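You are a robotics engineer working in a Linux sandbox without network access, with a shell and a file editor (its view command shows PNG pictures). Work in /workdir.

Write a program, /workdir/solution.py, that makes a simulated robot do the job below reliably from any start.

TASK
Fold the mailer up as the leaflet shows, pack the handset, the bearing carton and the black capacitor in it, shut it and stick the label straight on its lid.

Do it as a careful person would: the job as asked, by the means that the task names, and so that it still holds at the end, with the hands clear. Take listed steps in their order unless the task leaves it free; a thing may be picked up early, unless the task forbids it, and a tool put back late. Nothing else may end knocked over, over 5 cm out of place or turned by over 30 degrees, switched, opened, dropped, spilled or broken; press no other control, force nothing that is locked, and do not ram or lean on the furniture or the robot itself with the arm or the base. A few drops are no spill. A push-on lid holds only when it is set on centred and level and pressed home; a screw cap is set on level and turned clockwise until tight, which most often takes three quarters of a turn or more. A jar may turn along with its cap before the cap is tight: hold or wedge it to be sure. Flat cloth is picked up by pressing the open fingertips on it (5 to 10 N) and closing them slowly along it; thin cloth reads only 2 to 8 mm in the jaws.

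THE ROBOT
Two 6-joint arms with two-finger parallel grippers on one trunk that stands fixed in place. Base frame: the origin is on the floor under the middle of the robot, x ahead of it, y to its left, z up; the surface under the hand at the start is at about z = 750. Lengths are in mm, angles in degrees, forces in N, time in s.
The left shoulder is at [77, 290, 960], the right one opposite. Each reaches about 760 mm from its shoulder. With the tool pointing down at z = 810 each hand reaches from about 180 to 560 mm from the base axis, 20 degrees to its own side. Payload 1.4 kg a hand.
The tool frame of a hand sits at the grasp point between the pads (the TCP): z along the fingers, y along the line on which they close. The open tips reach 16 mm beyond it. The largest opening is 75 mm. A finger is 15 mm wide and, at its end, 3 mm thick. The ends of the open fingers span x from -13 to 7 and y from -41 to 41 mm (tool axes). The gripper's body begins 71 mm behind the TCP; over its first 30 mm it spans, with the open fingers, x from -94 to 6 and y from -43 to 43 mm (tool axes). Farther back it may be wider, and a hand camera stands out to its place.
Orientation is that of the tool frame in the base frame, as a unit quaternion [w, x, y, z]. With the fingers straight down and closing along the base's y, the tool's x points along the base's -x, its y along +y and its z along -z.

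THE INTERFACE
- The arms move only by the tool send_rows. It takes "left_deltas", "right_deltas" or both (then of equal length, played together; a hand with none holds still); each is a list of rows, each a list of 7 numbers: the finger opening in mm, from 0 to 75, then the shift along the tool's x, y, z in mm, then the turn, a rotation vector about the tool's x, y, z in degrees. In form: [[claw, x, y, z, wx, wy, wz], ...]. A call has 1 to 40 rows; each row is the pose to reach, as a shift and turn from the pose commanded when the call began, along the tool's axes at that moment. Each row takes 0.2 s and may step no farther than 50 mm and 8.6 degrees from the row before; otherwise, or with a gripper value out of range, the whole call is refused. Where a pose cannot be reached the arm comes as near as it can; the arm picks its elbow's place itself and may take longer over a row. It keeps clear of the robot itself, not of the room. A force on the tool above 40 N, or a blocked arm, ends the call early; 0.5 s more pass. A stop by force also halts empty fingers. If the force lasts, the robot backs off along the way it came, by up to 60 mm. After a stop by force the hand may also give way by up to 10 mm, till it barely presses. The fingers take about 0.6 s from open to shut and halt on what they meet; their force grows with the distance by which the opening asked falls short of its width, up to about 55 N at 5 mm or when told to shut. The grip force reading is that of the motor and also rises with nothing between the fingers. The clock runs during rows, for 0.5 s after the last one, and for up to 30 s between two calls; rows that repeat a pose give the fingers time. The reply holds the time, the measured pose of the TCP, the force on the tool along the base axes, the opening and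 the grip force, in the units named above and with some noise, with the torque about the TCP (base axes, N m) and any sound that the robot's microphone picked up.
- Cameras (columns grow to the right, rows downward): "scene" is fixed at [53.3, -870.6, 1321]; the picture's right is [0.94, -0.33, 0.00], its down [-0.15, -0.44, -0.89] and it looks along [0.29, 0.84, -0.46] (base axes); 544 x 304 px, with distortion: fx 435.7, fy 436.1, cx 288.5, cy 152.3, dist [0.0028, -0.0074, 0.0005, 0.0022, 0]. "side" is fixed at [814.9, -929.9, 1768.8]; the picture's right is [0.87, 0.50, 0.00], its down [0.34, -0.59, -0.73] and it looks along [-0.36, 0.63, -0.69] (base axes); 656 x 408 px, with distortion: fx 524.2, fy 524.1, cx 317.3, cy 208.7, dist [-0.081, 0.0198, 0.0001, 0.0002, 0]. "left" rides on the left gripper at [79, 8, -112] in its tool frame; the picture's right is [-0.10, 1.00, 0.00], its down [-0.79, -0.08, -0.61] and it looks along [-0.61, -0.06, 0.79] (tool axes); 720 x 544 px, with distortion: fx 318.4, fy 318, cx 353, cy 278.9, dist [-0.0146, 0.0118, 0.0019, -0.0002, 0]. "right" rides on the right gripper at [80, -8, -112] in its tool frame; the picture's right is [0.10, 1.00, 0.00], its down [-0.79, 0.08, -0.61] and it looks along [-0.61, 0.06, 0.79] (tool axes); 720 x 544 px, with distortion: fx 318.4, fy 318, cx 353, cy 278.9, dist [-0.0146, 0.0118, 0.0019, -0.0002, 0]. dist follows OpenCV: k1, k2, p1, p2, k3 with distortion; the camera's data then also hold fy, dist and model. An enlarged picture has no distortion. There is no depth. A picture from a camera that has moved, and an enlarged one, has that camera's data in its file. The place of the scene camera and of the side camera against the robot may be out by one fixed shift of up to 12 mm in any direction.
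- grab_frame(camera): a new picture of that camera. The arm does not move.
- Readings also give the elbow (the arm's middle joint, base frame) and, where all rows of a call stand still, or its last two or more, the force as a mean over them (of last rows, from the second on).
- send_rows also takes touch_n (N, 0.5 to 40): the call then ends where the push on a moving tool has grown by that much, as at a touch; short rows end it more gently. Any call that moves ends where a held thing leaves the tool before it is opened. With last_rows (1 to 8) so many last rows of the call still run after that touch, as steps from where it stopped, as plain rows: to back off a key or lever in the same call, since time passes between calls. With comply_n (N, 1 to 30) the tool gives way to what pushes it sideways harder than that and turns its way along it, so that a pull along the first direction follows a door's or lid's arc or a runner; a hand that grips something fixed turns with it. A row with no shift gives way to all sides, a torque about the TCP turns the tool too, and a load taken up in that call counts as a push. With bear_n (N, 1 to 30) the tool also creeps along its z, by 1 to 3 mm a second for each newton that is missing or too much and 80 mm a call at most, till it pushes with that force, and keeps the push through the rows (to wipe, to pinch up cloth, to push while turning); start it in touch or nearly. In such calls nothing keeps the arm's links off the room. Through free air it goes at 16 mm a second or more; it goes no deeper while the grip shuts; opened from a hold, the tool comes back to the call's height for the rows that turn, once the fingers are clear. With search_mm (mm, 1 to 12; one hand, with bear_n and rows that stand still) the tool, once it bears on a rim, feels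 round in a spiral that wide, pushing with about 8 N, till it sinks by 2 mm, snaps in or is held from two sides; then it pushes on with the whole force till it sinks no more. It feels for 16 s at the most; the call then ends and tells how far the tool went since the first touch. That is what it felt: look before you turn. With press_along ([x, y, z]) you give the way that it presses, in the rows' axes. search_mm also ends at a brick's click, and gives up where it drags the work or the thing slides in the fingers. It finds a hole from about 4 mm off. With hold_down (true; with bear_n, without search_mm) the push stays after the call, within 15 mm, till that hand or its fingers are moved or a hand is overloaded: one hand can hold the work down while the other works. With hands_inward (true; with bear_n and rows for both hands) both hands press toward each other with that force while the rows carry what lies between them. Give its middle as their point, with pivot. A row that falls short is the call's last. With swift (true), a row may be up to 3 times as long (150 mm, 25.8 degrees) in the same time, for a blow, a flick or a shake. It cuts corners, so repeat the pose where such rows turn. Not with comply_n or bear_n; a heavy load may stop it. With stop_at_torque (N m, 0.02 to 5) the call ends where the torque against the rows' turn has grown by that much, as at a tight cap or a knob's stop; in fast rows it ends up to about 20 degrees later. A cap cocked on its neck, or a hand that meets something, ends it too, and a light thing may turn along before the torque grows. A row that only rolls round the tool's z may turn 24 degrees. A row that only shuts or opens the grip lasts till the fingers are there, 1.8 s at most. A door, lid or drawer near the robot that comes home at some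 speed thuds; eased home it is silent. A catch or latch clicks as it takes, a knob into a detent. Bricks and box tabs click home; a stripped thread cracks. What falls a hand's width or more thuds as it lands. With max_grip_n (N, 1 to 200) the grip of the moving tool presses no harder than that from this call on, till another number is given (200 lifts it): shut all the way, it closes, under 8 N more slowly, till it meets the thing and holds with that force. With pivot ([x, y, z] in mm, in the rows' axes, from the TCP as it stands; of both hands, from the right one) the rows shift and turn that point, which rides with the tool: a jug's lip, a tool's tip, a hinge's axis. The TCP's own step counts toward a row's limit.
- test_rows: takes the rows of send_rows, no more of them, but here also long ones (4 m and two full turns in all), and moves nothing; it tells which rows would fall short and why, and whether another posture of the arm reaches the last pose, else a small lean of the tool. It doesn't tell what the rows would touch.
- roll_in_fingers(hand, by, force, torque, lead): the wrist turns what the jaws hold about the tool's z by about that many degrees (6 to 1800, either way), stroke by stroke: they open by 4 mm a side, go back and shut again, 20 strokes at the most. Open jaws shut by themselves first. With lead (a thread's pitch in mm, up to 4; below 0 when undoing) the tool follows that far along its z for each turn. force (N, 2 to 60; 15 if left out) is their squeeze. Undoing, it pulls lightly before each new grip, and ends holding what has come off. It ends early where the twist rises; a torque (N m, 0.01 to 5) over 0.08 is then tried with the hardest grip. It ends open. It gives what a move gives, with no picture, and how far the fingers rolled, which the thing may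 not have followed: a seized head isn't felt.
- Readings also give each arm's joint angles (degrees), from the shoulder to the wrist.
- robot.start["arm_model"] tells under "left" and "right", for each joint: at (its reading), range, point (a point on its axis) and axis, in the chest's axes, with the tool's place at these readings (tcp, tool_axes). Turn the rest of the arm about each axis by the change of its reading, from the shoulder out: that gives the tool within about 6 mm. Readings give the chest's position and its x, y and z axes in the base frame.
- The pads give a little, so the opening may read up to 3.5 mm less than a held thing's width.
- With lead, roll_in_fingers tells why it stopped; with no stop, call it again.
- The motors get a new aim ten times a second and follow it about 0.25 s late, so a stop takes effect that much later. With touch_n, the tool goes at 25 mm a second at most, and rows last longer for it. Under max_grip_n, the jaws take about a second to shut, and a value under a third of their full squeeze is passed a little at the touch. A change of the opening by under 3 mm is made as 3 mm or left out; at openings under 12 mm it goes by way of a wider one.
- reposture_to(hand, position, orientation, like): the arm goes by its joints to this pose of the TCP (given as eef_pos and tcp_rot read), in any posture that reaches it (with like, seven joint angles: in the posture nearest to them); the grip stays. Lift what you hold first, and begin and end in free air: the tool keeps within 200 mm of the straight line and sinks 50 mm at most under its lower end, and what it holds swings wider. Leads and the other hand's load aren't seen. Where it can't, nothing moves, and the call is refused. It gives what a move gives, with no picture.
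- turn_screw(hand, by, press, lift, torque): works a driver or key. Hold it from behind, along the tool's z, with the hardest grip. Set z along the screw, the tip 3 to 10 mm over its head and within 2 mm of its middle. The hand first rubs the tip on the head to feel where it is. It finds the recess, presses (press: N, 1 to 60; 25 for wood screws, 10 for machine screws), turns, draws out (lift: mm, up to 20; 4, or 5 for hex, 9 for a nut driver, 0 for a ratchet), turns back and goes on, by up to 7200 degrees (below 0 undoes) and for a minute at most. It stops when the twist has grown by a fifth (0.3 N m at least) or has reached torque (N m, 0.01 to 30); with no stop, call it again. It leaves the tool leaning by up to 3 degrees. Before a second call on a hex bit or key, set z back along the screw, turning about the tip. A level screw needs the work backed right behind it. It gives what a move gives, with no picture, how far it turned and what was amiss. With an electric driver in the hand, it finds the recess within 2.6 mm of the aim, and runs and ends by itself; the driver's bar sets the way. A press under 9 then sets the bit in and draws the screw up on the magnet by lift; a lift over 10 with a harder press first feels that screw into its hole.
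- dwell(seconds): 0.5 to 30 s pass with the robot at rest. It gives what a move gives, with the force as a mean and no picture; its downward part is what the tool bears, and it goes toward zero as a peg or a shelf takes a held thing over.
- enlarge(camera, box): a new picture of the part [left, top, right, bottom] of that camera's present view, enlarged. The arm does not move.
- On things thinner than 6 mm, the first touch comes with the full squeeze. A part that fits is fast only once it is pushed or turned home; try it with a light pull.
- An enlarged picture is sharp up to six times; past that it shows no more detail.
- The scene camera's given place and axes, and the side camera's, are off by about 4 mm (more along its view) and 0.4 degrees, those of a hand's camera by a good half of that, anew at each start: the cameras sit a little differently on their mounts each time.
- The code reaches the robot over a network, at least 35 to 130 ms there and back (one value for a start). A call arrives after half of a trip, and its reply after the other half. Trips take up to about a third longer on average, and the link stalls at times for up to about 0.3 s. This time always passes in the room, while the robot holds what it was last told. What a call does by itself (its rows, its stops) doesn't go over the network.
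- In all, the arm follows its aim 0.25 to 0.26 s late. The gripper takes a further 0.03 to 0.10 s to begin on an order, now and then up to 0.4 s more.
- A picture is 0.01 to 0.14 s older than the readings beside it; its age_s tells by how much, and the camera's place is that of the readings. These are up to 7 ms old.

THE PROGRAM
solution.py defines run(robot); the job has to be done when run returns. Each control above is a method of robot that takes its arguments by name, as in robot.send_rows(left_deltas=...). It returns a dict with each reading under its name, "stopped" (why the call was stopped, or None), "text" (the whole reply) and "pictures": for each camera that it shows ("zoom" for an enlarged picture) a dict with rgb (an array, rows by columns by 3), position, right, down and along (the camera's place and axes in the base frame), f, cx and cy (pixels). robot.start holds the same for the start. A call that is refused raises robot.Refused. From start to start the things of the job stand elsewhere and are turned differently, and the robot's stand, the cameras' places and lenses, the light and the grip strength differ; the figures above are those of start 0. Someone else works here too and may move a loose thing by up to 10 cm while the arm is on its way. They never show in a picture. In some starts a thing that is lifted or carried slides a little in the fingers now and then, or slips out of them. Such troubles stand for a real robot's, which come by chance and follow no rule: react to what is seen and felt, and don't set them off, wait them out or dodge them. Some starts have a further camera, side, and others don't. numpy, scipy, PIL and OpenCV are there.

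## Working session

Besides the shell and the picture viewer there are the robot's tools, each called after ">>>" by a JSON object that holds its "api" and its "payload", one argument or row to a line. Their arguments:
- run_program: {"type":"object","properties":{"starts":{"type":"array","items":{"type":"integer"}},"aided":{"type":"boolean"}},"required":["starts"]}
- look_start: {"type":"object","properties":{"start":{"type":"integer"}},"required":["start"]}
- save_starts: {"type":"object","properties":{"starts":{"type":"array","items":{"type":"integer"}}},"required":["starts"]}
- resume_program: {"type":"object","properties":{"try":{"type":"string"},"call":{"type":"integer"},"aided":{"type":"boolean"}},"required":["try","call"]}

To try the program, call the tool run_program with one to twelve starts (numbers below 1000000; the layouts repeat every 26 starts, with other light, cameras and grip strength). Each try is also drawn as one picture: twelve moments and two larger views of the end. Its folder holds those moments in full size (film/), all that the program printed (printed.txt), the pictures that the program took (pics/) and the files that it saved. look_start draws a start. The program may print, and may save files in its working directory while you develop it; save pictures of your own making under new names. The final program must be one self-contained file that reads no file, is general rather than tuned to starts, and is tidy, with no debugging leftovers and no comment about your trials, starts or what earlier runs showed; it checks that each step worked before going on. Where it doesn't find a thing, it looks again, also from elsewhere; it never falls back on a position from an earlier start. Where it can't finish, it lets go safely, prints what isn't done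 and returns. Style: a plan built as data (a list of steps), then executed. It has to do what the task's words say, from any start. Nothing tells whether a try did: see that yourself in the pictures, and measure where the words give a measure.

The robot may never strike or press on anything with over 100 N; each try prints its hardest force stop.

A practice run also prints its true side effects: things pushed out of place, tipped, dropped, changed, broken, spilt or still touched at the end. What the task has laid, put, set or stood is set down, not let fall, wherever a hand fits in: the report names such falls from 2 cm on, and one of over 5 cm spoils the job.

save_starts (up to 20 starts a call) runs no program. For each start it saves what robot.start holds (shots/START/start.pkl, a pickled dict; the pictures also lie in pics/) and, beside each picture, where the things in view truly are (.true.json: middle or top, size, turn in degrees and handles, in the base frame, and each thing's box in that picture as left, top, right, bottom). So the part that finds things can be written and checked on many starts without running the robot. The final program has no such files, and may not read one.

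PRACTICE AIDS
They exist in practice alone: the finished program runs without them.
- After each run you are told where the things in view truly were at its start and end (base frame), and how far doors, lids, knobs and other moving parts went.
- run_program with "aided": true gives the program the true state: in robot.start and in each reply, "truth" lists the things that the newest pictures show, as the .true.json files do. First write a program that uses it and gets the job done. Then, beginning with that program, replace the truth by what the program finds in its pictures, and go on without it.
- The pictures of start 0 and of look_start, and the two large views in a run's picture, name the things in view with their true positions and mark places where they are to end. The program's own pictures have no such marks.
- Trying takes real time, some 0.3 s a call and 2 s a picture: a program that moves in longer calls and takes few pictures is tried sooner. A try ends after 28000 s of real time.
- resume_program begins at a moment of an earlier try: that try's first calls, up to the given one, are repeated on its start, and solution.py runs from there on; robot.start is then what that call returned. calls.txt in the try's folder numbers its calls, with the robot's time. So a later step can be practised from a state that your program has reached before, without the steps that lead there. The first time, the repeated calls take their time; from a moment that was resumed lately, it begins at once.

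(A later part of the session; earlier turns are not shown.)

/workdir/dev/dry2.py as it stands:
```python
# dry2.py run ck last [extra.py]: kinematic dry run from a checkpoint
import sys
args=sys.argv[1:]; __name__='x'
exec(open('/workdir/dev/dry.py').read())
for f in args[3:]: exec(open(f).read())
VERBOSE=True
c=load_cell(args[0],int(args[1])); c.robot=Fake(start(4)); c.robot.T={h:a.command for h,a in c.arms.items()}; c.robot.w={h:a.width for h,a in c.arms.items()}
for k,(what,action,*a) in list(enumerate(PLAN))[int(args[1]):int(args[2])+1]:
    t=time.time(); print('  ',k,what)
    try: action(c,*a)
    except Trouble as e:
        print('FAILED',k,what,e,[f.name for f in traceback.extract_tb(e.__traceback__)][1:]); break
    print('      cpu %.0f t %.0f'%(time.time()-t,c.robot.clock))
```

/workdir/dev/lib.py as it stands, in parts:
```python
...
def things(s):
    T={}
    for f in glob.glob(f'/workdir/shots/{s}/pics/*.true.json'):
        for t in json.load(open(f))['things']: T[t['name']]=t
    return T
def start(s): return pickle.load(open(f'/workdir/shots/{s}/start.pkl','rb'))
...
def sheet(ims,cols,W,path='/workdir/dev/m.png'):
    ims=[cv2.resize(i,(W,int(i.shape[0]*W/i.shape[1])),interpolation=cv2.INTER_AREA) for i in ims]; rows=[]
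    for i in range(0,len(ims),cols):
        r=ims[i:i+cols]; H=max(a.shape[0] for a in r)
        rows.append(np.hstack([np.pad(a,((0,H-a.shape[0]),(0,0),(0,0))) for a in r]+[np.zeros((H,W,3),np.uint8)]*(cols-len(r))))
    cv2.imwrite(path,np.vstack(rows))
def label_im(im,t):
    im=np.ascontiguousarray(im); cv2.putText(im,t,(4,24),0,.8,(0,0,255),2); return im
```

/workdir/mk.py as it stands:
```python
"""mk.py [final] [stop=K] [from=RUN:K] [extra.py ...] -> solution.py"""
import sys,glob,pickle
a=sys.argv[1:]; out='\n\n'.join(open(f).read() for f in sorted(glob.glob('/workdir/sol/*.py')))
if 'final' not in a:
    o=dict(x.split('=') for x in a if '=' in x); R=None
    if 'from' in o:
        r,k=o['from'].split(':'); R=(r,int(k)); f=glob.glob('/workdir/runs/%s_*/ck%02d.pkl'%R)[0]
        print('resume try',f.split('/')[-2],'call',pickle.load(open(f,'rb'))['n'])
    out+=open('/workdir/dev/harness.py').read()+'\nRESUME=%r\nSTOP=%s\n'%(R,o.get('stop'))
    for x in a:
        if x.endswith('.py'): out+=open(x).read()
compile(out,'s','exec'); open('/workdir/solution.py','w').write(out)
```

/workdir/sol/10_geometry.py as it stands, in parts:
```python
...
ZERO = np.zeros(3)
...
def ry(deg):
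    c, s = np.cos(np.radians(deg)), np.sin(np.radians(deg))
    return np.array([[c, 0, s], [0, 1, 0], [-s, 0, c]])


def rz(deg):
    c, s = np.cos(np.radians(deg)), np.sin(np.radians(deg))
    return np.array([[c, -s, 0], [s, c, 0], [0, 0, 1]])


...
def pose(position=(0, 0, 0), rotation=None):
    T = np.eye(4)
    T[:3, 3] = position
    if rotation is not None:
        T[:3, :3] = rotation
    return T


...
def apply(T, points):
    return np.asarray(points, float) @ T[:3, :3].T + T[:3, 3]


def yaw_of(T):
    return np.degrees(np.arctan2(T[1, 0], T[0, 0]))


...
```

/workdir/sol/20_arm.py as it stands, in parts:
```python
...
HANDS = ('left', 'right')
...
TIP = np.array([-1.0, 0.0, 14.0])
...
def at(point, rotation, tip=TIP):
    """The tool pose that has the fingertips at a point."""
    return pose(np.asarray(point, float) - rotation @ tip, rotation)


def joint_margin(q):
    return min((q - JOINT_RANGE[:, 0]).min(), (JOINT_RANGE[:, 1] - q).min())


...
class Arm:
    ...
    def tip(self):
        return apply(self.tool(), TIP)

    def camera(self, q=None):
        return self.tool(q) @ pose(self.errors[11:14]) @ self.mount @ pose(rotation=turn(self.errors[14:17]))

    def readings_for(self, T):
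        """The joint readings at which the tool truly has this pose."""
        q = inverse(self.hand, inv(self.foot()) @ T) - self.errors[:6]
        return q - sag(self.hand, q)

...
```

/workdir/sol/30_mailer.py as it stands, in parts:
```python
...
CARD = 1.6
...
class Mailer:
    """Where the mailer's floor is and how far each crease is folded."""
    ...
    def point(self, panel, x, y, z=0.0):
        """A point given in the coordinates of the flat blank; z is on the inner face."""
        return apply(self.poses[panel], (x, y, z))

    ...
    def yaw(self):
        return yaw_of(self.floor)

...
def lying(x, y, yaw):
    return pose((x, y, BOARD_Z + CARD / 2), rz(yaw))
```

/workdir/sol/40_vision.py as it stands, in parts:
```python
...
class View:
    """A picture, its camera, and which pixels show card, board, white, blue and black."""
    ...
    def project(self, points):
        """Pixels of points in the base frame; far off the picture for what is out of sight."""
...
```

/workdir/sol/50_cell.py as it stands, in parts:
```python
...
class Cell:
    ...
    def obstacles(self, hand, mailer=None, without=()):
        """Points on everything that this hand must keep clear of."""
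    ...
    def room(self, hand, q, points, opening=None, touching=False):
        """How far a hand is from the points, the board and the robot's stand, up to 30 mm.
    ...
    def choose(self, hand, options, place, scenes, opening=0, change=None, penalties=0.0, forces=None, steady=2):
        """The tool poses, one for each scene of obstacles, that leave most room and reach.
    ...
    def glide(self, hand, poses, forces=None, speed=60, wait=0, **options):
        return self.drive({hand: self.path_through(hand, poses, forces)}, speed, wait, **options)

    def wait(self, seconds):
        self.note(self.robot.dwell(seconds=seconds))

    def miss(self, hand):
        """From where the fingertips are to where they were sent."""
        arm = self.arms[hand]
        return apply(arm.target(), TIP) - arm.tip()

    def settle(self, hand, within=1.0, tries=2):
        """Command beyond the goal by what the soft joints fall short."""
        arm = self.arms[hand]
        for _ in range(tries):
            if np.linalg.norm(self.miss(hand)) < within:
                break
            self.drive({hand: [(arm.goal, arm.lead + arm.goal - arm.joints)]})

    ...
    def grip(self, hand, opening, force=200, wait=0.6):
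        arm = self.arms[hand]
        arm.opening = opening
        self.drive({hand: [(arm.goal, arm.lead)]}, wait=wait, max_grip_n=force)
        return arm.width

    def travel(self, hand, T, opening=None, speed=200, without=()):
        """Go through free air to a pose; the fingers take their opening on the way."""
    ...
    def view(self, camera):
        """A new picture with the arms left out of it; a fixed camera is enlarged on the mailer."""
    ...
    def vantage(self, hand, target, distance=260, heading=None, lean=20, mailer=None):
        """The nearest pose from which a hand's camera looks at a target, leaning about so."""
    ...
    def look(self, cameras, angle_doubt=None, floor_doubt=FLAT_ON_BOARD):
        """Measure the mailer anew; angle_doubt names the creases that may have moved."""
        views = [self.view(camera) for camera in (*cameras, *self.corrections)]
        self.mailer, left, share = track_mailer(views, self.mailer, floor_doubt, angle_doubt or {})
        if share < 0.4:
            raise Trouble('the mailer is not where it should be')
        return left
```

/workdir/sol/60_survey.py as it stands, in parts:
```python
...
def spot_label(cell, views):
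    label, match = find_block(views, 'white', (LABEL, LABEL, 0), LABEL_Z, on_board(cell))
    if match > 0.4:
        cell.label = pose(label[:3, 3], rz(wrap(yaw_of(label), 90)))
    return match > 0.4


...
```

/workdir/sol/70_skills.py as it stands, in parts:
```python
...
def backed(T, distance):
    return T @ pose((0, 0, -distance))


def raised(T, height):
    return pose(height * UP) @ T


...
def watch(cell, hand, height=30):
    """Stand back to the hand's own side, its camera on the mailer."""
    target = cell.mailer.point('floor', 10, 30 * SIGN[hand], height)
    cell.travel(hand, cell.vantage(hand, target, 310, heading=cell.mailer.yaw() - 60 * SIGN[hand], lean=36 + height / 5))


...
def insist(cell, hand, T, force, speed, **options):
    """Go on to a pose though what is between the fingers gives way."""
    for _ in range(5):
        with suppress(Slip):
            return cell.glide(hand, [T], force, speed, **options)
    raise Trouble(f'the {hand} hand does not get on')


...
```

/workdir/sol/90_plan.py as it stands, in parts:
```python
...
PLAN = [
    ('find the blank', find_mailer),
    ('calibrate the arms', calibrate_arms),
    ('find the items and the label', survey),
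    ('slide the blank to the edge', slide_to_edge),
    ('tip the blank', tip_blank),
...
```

View /workdir/dev/m.png

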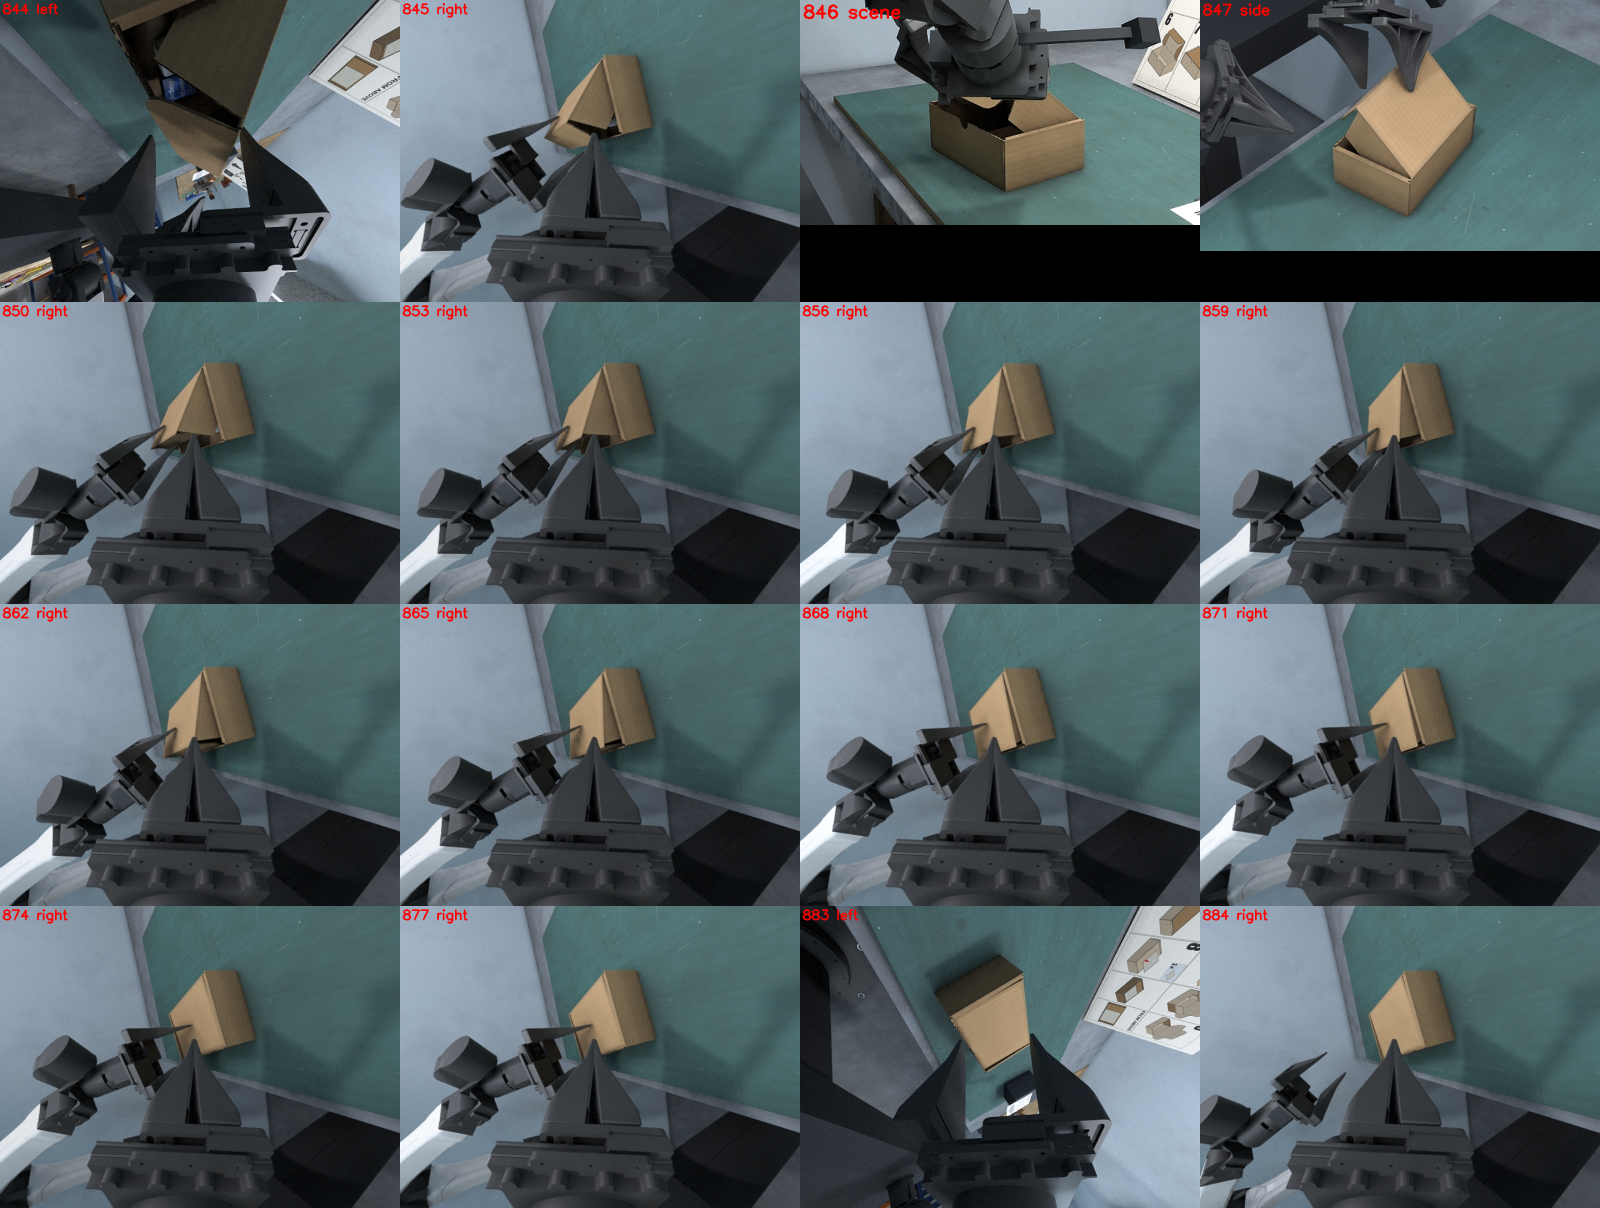

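View /workdir/runs/048_start4/film.png

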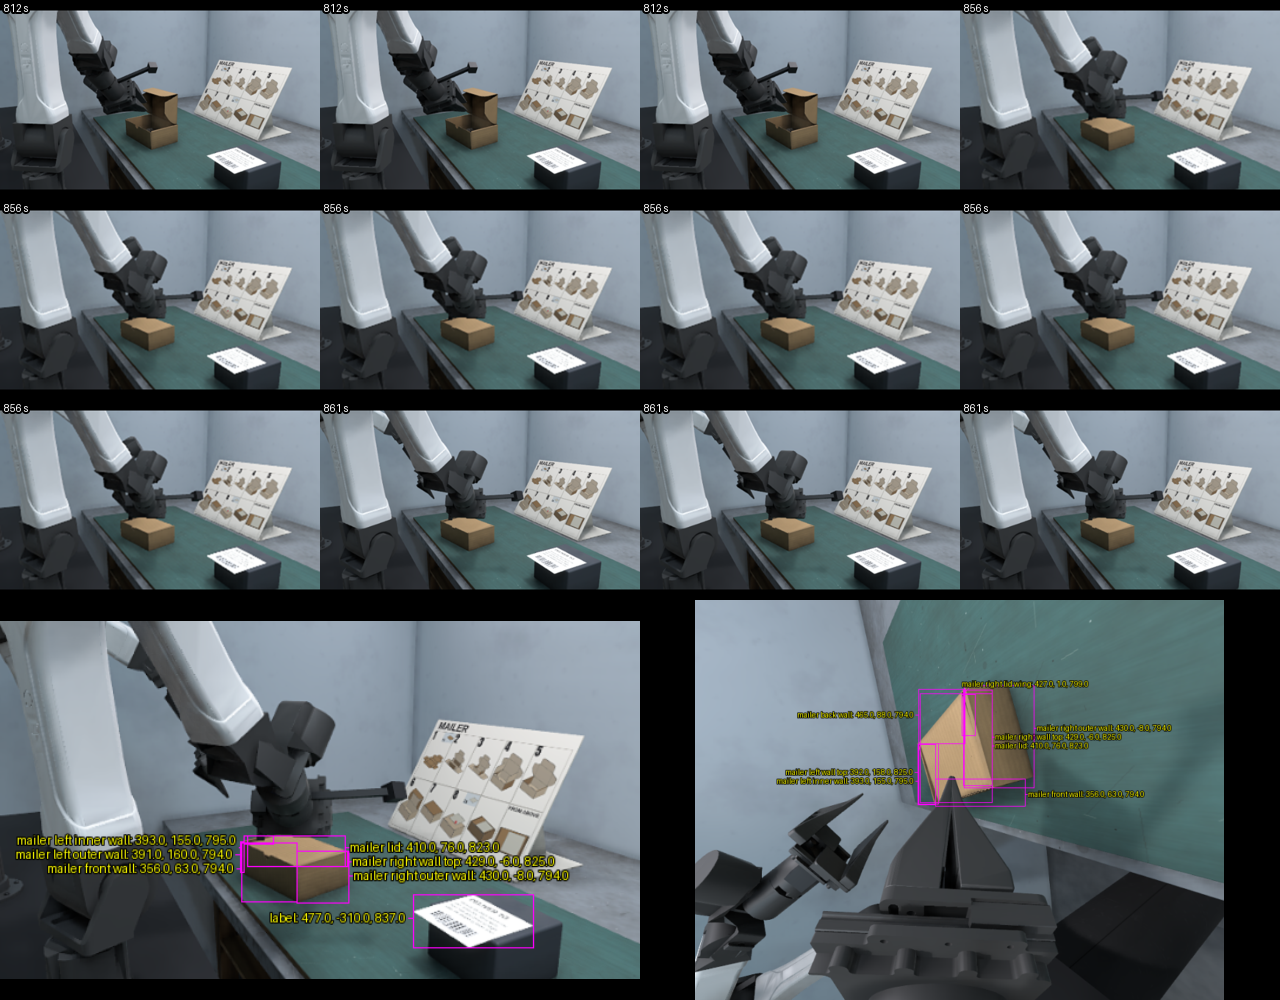

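```bash
cd /workdir && cat > dev/t8.py <<'E'
exec(open('/workdir/dev/lib.py').read())
ims=[]
for s in range(26):
    st=start(s); L=np.array(things(s)['label']['centre']); c=L+(393,347,46)
    best=None
    for n,p in st['pictures'].items():
        v=View(p); C=c+(-25,-150,-45)
        u=v.project(np.array([C,C+(0,60,0),C+(30,0,50)]))
        if (u[0]>0).all() and (u[0]<v.size).all():
            sc=abs(np.linalg.det(u[1:]-u[0]))
            if best is None or sc>best[0]: best=(sc,v,p,n)
    if best is None: ims.append(np.zeros((200,260,3),np.uint8)); continue
    _,v,p,n=best
    a,b=np.meshgrid(np.linspace(40,-260,260),np.linspace(60,-170,200))
    P=c+a[...,None]*np.array([0,1,0])+b[...,None]*np.array([0.42,0,0.91])
    px=v.project(P.reshape(-1,3)).reshape(200,260,2).astype(np.float32)
    ims.append(label_im(cv2.remap(p['rgb'][:,:,::-1],px,None,cv2.INTER_CUBIC),'%d %s'%(s,n)))
sheet(ims,6,260)
E
python3 dev/t8.py
```

```text
(no output)
```

View /workdir/dev/m.png

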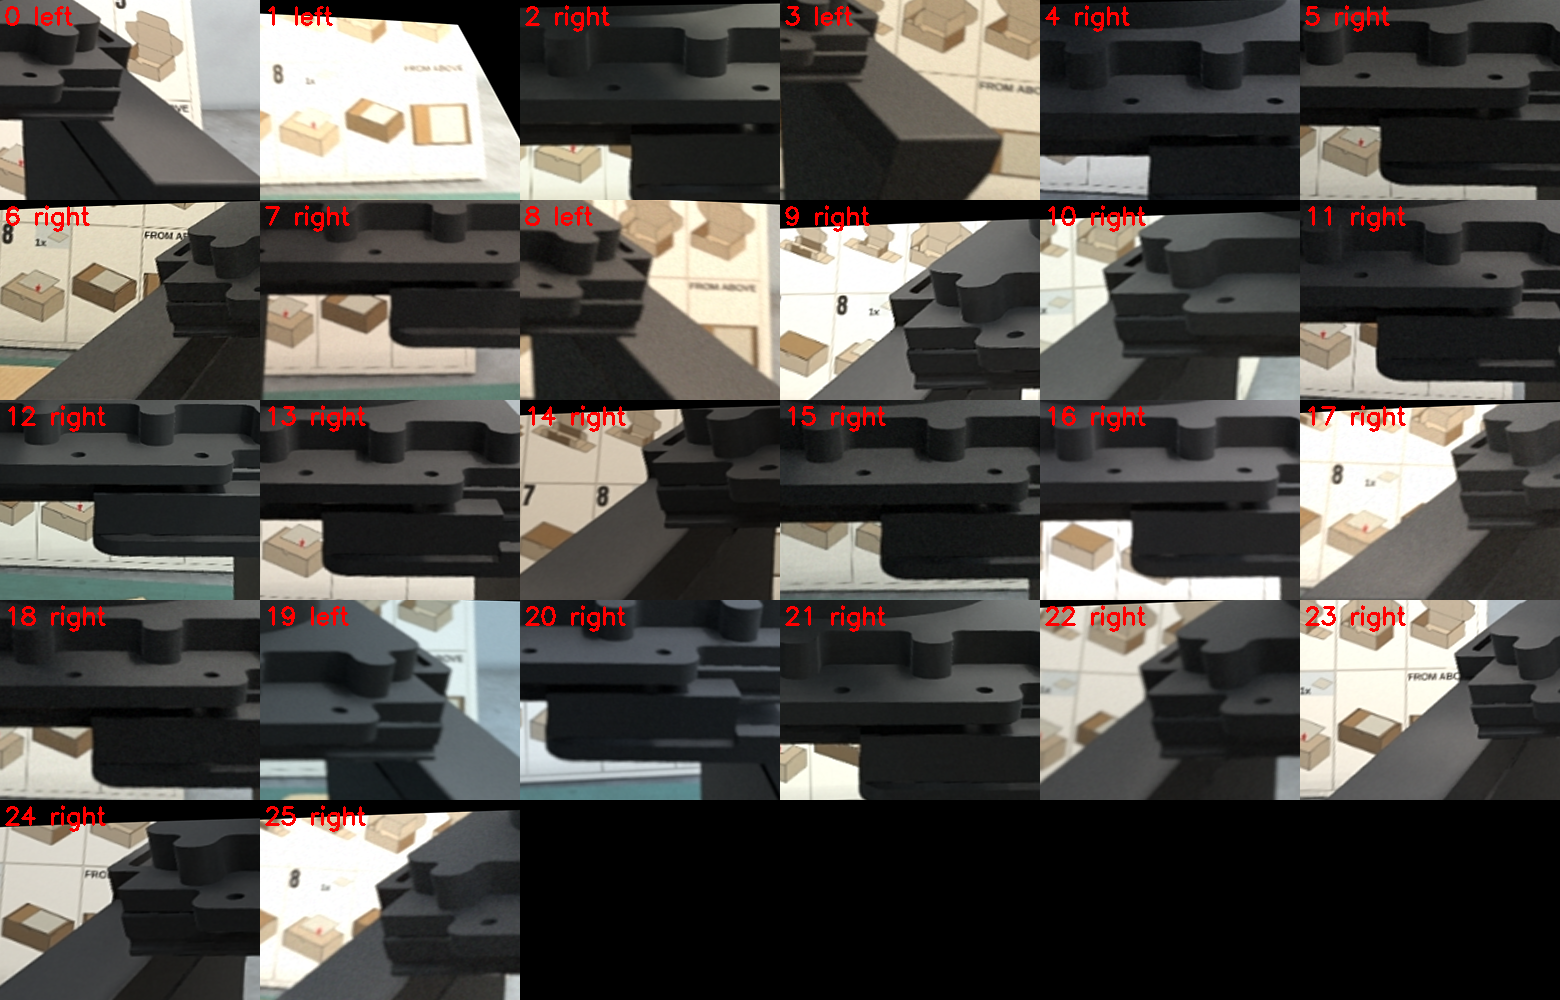

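```bash
cd /workdir && cat > sol/86_label.py <<'E'
# ---------------------------------------------------------------------------- the label

LABEL_ON_LID = (173.5, -19)


def label_place(cell):
    """Where the label is to lie, turned as on its feeder."""
    return pose(cell.mailer.point('lid', *LABEL_ON_LID, -CARD / 2), rz(cell.mailer.yaw()))


def plan_labelling(cell):
    """The right hand's poses before, at and above the label's free edge, and above and on the lid."""
    options = [at((-38, y, 0), rz(heading) @ ry(pitch) @ [[0, 0, 1], [flip, 0, 0], [0, flip, 0]])
               for heading in range(0, 91, 15) for pitch in (8, 14, 20) for flip in (1, -1) for y in (0, -15, -30)]
    place = label_place(cell)
    frames = [cell.label, cell.label, raised(cell.label, 50), raised(place, 62), raised(place, 6)]
    scenes = [cell.obstacles('right', without=('other hand',) + ('label',) * (k > 1)) for k in range(5)]
    penalties = np.array([abs(T[1, 2]) * 10 + abs(apply(T, TIP)[1]) / 5 + abs(T[2, 2] + 0.24) * 30 for T in options])
    return cell.choose('right', options, lambda grip, k: backed(frames[k] @ grip, 35 * (k == 0)), scenes, [25, 25, 0, 0, 10],
                       penalties=penalties)
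E
cat > exp/e21.py <<'E'

def zoom(cell, cam, point, half, name):
    if cam in HANDS: u = View(cell.robot.start['pictures'].get(cam) or cell.robot.pic, cell.arms[cam].camera()).project(np.array([point]))[0]; size=(720,544)
    else: v = View(cell.fixed[cam]); u = v.project(np.array([point]))[0]; size=v.size
    u = np.clip(u, (half, half*.75), np.subtract(size, (half, half*.75)))
    box = [float(x) for x in (u[0]-half, u[1]-half*.75, u[0]+half, u[1]+half*.75)]
    p = cell.robot.enlarge(camera=cam, box=box)['pictures']['zoom']
    cv2.imwrite('z%04d_%s.png' % (cell.robot.n, name), p['rgb'][:, :, ::-1])
def lab(cell, tag, cams=('left', 'scene')):
    p = cell.arms['right'].tip() + (30, 10, -10)
    for c in cams:
        if c == 'right': cell.view(c)
        else: zoom(cell, c, p, {'left': 150, 'scene': 75, 'side': 60}[c], tag)
    W = cell.to_world
    for t in cell.robot.truth:
        if 'label' in t['name']: print('   ', tag, t['name'], apply(W, t['centre']), t['yaw'] + yaw_of(W), t['tilt'], t['size'], t.get('foot_top_z'))
    a = cell.arms['right']; print('      tip', a.tip(), 'miss', cell.miss('right'), a.force, a.width)
def relook(cell):
    for hand in HANDS: watch(cell, hand)
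    cell.look(HANDS, {'front': 2, 'back': 2, 'lid': 3}, (14, 14, 0.3, 0.2, 0.2, 5))
    print(cell.label)
    cell.travel('right', cell.vantage('right', cell.label[:3, 3], 220, heading=0, lean=25))
    print(spot_label(cell, [cell.view('right')]), cell.label[:3, 3], yaw_of(cell.label))
def take(cell):
    poses = plan_labelling(cell)
    cell.travel('left', cell.vantage('left', cell.label[:3, 3] + (-20, 0, 20), 330, heading=-90, lean=70))
    cell.travel('right', poses[0], 25)
    cell.settle('right')
    lab(cell, 'before', ('left', 'scene', 'right'))
    cell.glide('right', poses[1:2], speed=40); cell.settle('right')
    lab(cell, 'around')
    cell.grip('right', 0, 25, 1.2)
    lab(cell, 'shut')
    for h in (8, 20, 50, 80):
        insist(cell, 'right', raised(poses[1], h), ZERO, 25, wait=0.4)
        lab(cell, 'up%d' % h)
    cell.wait(2); lab(cell, 'hang', ('left', 'scene', 'side', 'right'))
PLAN[37:] = [('relook', relook), ('take', take)]
E
cat > /tmp/x.py <<'E'
def relook(cell): cell.mailer=Mailer(lying(405,74,13),cell.mailer.angles)
def take(cell): plan_labelling(cell)
PLAN[37:] = [('relook', relook), ('take', take)]
E
python3 dev/dry2.py 048 37 38 /tmp/x.py; python3 mk.py from=048:37 exp/e21.py
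```

```text
   37 relook
      cpu 0 t 0
   38 take
     r h15 l70 s-90 r24 m3 | h15 l70 s-90 r10 m9 | h15 l70 s-90 r30 m9 | h28 l70 s-90 r30 m15 | h28 l70 s-90 r6 m15
      cpu 0 t 0
resume try 048_start4 call 884
```

```bash
cd /workdir && cat > /tmp/x.py <<'E'
def relook(cell): cell.mailer=Mailer(lying(405,74,13),cell.mailer.angles)
def take(cell):
    a=cell.arms['right']; place = label_place(cell); print(place[:3,3])
    frames = [cell.label, cell.label, raised(cell.label, 50), raised(place, 62), raised(place, 6)]
    scenes = [cell.obstacles('right', without=('other hand',) + ('label',) * (k > 1)) for k in range(5)]
    for heading in range(0,91,15):
      for flip in (1,-1):
        for pitch in (14,20,30):
            g=at((-38, -15, 0), rz(heading) @ ry(pitch) @ [[0, 0, 1], [flip, 0, 0], [0, flip, 0]])
            print(heading,flip,pitch,' '.join('r%.0f m%.0f'%(cell.room('right',q,scenes[k],[25,25,0,0,10][k],True),joint_margin(q)) for k in range(5) for q in [a.readings_for(backed(frames[k]@g,35*(k==0)))]), a.readings_for(frames[1]@g).round())
PLAN[37:] = [('relook', relook), ('take', take)]
E
python3 dev/dry2.py 048 37 38 /tmp/x.py
```

```text
   37 relook
      cpu 0 t 0
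   38 take
[409.8  55.6 825.6]
0 1 14 r12 m-24 r15 m-16 r30 m0 r30 m10 r4 m10 [ -20.   46.  164. -104.   71.   89.]
0 1 20 r25 m-5 r14 m1 r30 m3 r30 m5 r8 m5 [-19.  34. 164. -87.  72.  88.]
0 1 30 r26 m1 r13 m7 r30 m10 r30 m-1 r11 m-1 [-18.  19. 160. -57.  75.  85.]
0 -1 14 r13 m-32 r15 m-21 r30 m-2 r29 m36 r-9 m28 [   4.   48.  166. -109.   94.  -84.]
0 -1 20 r25 m-7 r14 m-3 r30 m0 r30 m39 r8 m39 [  4.  35. 167. -91.  94. -84.]
0 -1 30 r26 m-2 r13 m4 r30 m7 r30 m46 r11 m45 [  4.  18. 163. -60.  93. -83.]
15 1 14 r25 m-2 r10 m-1 r30 m9 r30 m16 r3 m1 [-28.  42. 157. -89.  49.  82.]
15 1 20 r25 m5 r9 m11 r30 m11 r30 m16 r6 m15 [-27.  32. 156. -72.  51.  77.]
15 1 30 r26 m11 r10 m15 r30 m17 r30 m13 r10 m13 [-25.  20. 152. -45.  56.  72.]
15 -1 14 r10 m-29 r17 m-21 r30 m-3 r30 m25 r-5 m12 [  -9.   48.  167. -109.   67.  -92.]
15 -1 20 r22 m-8 r15 m-2 r30 m-1 r30 m29 r9 m26 [ -9.  35. 167. -90.  68. -94.]
15 -1 30 r23 m-2 r14 m3 r30 m6 r30 m35 r11 m33 [ -7.  17. 164. -58.  71. -97.]
30 1 14 r21 m18 r9 m21 r30 m20 r30 m15 r3 m-0 [-32.  39. 146. -67.  31.  70.]
30 1 20 r22 m20 r6 m22 r30 m23 r30 m20 r6 m14 [-31.  32. 145. -50.  35.  63.]
30 1 30 r23 m25 r2 m26 r30 m29 r30 m25 r10 m24 [-29.  24. 141. -26.  42.  55.]
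30 -1 14 r18 m-1 r15 m-5 r30 m2 r30 m16 r5 m2 [ -21.   42.  163.  -93.   41. -102.]
30 -1 20 r19 m-0 r15 m4 r30 m5 r30 m22 r10 m16 [ -20.   30.  163.  -73.   44. -108.]
30 -1 30 r21 m-2 r12 m4 r30 m4 r30 m28 r11 m26 [ -18.   16.  159.  -44.   50. -114.]
45 1 14 r17 m13 r8 m16 r30 m16 r30 m20 r2 m6 [-33.  39. 131. -30.  18.  46.]
45 1 20 r18 m19 r5 m22 r30 m22 r30 m25 r6 m20 [-32.  35. 129. -15.  24.  39.]
45 1 30 r19 m29 r1 m31 r30 m31 r30 m32 r11 m30 [-30.  30. 125.   1.  33.  33.]
45 -1 14 r17 m-25 r12 m-7 r30 m-7 r30 m14 r5 m-1 [ -29.   34.  153.  -55.   21. -125.]
45 -1 20 r18 m-29 r10 m-15 r30 m-15 r30 m19 r8 m13 [ -28.   26.  151.  -37.   26. -133.]
45 -1 30 r19 m-31 r10 m-21 r30 m-21 r30 m25 r12 m23 [ -25.   18.  147.  -16.   36. -139.]
60 1 14 r15 m13 r2 m12 r30 m12 r30 m30 r2 m19 [-32.  49. 102.  36.  14.  -2.]
60 1 20 r12 m18 r2 m18 r30 m18 r30 m35 r6 m33 [-31.  45. 103.  34.  20.   2.]
60 1 30 r14 m28 r1 m28 r30 m28 r30 m42 r10 m39 [-29.  40. 104.  34.  30.   7.]
60 -1 14 r15 m-35 r7 m-58 r30 m-58 r30 m18 r2 m4 [-32.  37. 126.  25.  14. 176.]
60 -1 20 r13 m-46 r5 m-64 r30 m-64 r30 m20 r7 m19 [-31.  33. 128.  23.  20. 182.]
60 -1 30 r14 m-58 r5 m-54 r30 m-54 r30 m15 r11 m15 [ -29.   26.  129.   23.   30. -172.]
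75 1 14 r16 m-14 r0 m-2 r30 m-8 r30 m26 r2 m26 [-30.  67.  68.  90.  19. -42.]
75 1 20 r13 m-2 r-0 m10 r30 m3 r30 m30 r6 m30 [-29.  61.  75.  78.  24. -31.]
75 1 30 r14 m11 r1 m22 r30 m14 r30 m37 r11 m37 [-27.  53.  81.  66.  32. -18.]
75 -1 14 r16 m-6 r7 m-14 r30 m-14 r30 m12 r2 m12 [-33.  54.  98.  79.  22. 132.]
75 -1 20 r13 m-17 r3 m-25 r30 m-25 r30 m5 r7 m5 [-32.  48. 103.  69.  26. 143.]
75 -1 30 r14 m-31 r3 m-39 r30 m-39 r30 m-3 r11 m-3 [-30.  39. 108.  57.  33. 157.]
90 1 14 r9 m-48 r0 m-36 r30 m-41 r30 m14 r2 m14 [-26.  88.  29. 124.  29. -59.]
90 1 20 r9 m-41 r-3 m-22 r30 m-28 r30 m20 r7 m20 [-26.  78.  43. 110.  31. -50.]
90 1 30 r14 m-17 r-1 m-5 r30 m-13 r30 m29 r10 m29 [-24.  67.  56.  93.  37. -37.]
90 -1 14 r14 m-22 r6 m-15 r30 m-21 r30 m-14 r2 m-14 [-32.  66.  77. 103.  34. 116.]
90 -1 20 r14 m-14 r4 m-6 r30 m-13 r30 m-22 r8 m-22 [-31.  60.  82.  94.  36. 124.]
90 -1 30 r14 m-14 r2 m-18 r30 m-18 r30 m-29 r11 m-28 [-29.  51.  89.  82.  40. 136.]
      cpu 0 t 0
```

```bash
cd /workdir && python3 - <<'E'
p='sol/86_label.py'; s=open(p).read()
s=s.replace("('label',) * (k > 1))","('label',) * (k > 0))").replace("raised(place, 6)]","raised(place, 11)]")
open(p,'w').write(s)
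E
cat > /tmp/x.py <<'E'
def relook(cell): cell.mailer=Mailer(lying(405,74,13),cell.mailer.angles)
def take(cell): plan_labelling(cell)
PLAN[37:] = [('relook', relook), ('take', take)]
E
python3 dev/dry2.py 048 37 38 /tmp/x.py; python3 mk.py from=048:37 exp/e21.py
```

```text
   37 relook
      cpu 0 t 0
   38 take
     r h30 l70 s-90 r22 m17 | h30 l70 s-90 r19 m20 | h30 l70 s-90 r30 m21 | h43 l70 s-90 r30 m21 | h43 l70 s-90 r11 m16
      cpu 0 t 0
resume try 048_start4 call 884
```

>>> {"api": "resume_program", "payload": {
  "try": "048_start4",
  "call": 884,
  "aided": true
}}

```text
start 4: the program ran to its end; ended at 902 s after 57 calls; force stops 0; side effects: post label is still touched; picture: runs/049_start4/film.png
truly, at the start (base frame, mm): mailer middle [437.0, 10.0, 763.0], turned -90.0 degrees; handset middle [420.0, 396.0, 770.0], turned -44.0 degrees; mailer inside top [441.0, 10.0, 764.0], turned -90.0 degrees; bearing carton middle [320.0, 214.0, 770.0], turned 106.0 degrees; black capacitor middle [486.0, 304.0, 771.0], turned -36.0 degrees; label middle [477.0, -310.0, 837.0], turned -90.0 degrees; mailer right front ear middle [352.0, -98.0, 763.0], turned to -0.0 degrees (shut 90.0, open 0.0); mailer front wall middle [350.0, 10.0, 763.0], turned to 0.0 degrees (shut 90.0, open 0.0); mailer left front ear middle [352.0, 118.0, 763.0], turned to -0.0 degrees (shut 90.0, open 0.0); mailer left inner wall middle [437.0, 193.0, 763.0], turned to -0.0 degrees (shut 90.0, open 0.0); mailer left wall top middle [437.0, 160.0, 763.0], turned to -0.0 degrees (shut 90.0, open 0.0); mailer left outer wall middle [437.0, 127.0, 763.0], turned to 0.0 degrees (shut 90.0, open 0.0); mailer right outer wall middle [437.0, -107.0, 763.0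], turned to 0.0 degrees (shut 90.0, open 0.0); mailer right wall top middle [437.0, -140.0, 763.0], turned to -0.0 degrees (shut 90.0, open 0.0); mailer right inner wall middle [437.0, -173.0, 763.0], turned to -0.0 degrees (shut 90.0, open 0.0); mailer left back ear middle [522.0, 118.0, 763.0], turned to 0.0 degrees (shut 90.0, open 0.0)
truly, at the end (base frame, mm): mailer middle [411.0, 76.0, 763.0], turned -77.0 degrees; handset middle [420.0, 76.0, 772.0], turned -81.0 degrees; bearing carton middle [402.0, 31.0, 772.0], turned 96.0 degrees; label middle [455.0, -313.0, 853.0], turned -92.0 degrees; label feeder middle [484.0, -314.0, 803.0], turned -92.0 degrees; mailer right wall top middle [429.0, -6.0, 825.0], turned to 87.7 degrees (shut 90.0, open 0.0); mailer right outer wall middle [430.0, -8.0, 794.0], turned to 89.6 degrees (shut 90.0, open 0.0); mailer right lid wing middle [427.0, 1.0, 799.0], turned to 91.8 degrees (shut 90.0, open 0.0); mailer right inner wall middle [429.0, -3.0, 795.0], turned to 91.6 degrees (shut 90.0, open 0.0); mailer lid middle [410.0, 76.0, 823.0], turned to 91.3 degrees (shut 90.0, open 0.0); packing board middle [519.0, 10.0, 756.0], turned -90.0 degrees; mailer tuck flap middle [363.0, 65.0, 793.0], turned to 98.9 degrees (shut 90.0, open 0.0); mailer front wall middle [356.0, 63.0, 794.0], turned to 89.4 degrees (shut 90.0, open 0.0); mailer back wall middle [465.0, 88.0, 794.0], turned to 91.2 degrees (shut 90.0, open 0.0); mailer left wall top middle [392.0, 158.0, 825.0], turned to 81.9 degrees (shut 90.0, open 0.0); mailer left lid wing middle [393.0, 150.0, 799.0], turned to 93.7 degrees (shut 90.0, open 0.0)
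truly, parts that move: mailer right front ear turns from 90 (shut) to 0 (open) degrees: -0 at the start, -0 to 89.5 on the way, 89.5 at the end; mailer front wall turns from 90 (shut) to 0 (open) degrees: 0 at the start, 0 to 89.4 on the way, 89.4 at the end; mailer left front ear turns from 90 (shut) to 0 (open) degrees: -0 at the start, -0 to 89.5 on the way, 89.5 at the end; mailer left inner wall turns from 90 (shut) to 0 (open) degrees: -0 at the start, -0 to 97.4 on the way, 97.3 at the end; mailer left wall top turns from 90 (shut) to 0 (open) degrees: -0 at the start, -0 to 81.9 on the way, 81.9 at the end; mailer left outer wall turns from 90 (shut) to 0 (open) degrees: 0 at the start, 0 to 89.6 on the way, 89.6 at the end; mailer right outer wall turns from 90 (shut) to 0 (open) degrees: 0 at the start, 0 to 89.6 on the way, 89.6 at the end; mailer right wall top turns from 90 (shut) to 0 (open) degrees: -0 at the start, -0 to 87.7 on the way, 87.7 at the end
00006
   [895 t868 real 12 cpu 1] M [403.9  73.9 762.4] yaw 13.0 (true [404.8  74.  763. ] 13 tilt 0) front 89/89 back 91/91 lid 92/91 tuck 90/99 LW 94/94 RW 92/?
== 38 take (call 895)
    before label [ 470.7 -312.1  837. ] -90.025487452634 0 [100.0, 100.0, 0.0] [836.0, 838.0]
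    before label feeder [ 503.7 -312.1  799. ] -90.025487452634 0 [120.0, 118.0, 75.0] [762.0, 837.0]
      tip [ 405.7 -329.9  846.5] miss [-0.4 -0.1  2.4] [ 0.2  0.4 -2.4] 25.0
    around label [ 470.7 -312.1  837. ] -90.025487452634 0 [100.0, 100.0, 0.0] [836.0, 838.0]
    around label feeder [ 503.7 -312.1  799. ] -90.025487452634 0 [120.0, 118.0, 75.0] [762.0, 837.0]
      tip [ 435.2 -314.2  836.3] miss [-1.3  0.5  0.7] [ 0.  -0.5 -1.2] 25.0
    shut label [ 470.7 -312.1  843. ] -90.025487452634 0 [100.0, 100.0, 0.0] [836.0, 851.0]
    shut label feeder [ 503.7 -312.1  799. ] -90.025487452634 0 [120.0, 118.0, 75.0] [762.0, 837.0]
      tip [ 436.7 -313.9  843.6] miss [-2.8  0.2 -6.7] [0.2 0.8 1.8] 1.9
    up8 label [ 470.7 -312.1  844. ] -90.025487452634 0 [100.0, 100.0, 0.0] [836.0, 852.0]
    up8 label feeder [ 503.7 -312.1  799. ] -90.025487452634 0 [120.0, 118.0, 75.0] [762.0, 837.0]
      tip [ 436.5 -315.   844.9] miss [-2.5  1.3  0.1] [ 6.7  0.6 -3.2] 1.9
    up20 label [ 470.7 -312.1  845. ] -90.025487452634 0 [100.0, 100.0, 0.0] [836.0, 853.0]
    up20 label feeder [ 503.7 -312.1  799. ] -90.025487452634 0 [120.0, 118.0, 75.0] [762.0, 837.0]
      tip [ 435.8 -315.6  846.4] miss [-1.9  1.9 10.5] [ 8.3  1.4 -8.8] 1.9
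    up50 label [ 460.7 -314.   847. ] -91.025487452634 0 [100.0, 100.0, 0.0] [836.0, 857.0]
    up50 label feeder [ 492.7 -314.1  799. ] -91.025487452634 0 [120.0, 118.0, 75.0] [762.0, 837.0]
      tip [ 426.4 -316.1  850.8] miss [ 7.5  2.4 36.2] [  7.9  -0.3 -13.6] 1.9
    up80 label [ 448.7 -315.   853. ] -92.025487452634 3 [100.0, 100.0, 0.0] [840.0, 866.0]
    up80 label feeder [ 477.7 -316.1  803. ] -92.025487452634 3 [120.0, 118.0, 75.0] [762.0, 844.0]
      tip [ 415.6 -315.8  859.5] miss [18.4  2.1 57.4] [  4.    1.2 -15.1] 1.9
    hang label [ 448.7 -315.   853. ] -92.025487452634 4 [100.0, 100.0, 0.0] [840.0, 866.0]
    hang label feeder [ 477.7 -316.1  803. ] -92.025487452634 4 [120.0, 118.0, 75.0] [762.0, 844.0]
      tip [ 415.8 -315.9  859.7] miss [18.2  2.2 57.2] [  3.3   0.3 -14.9] 1.9
   [941 t901 real 66 cpu 1] M [403.9  73.9 762.4] yaw 13.0 (true [404.8  74.  763. ] 13 tilt 0) front 89/89 back 91/91 lid 92/91 tuck 90/99 LW 94/? RW 92/92
```

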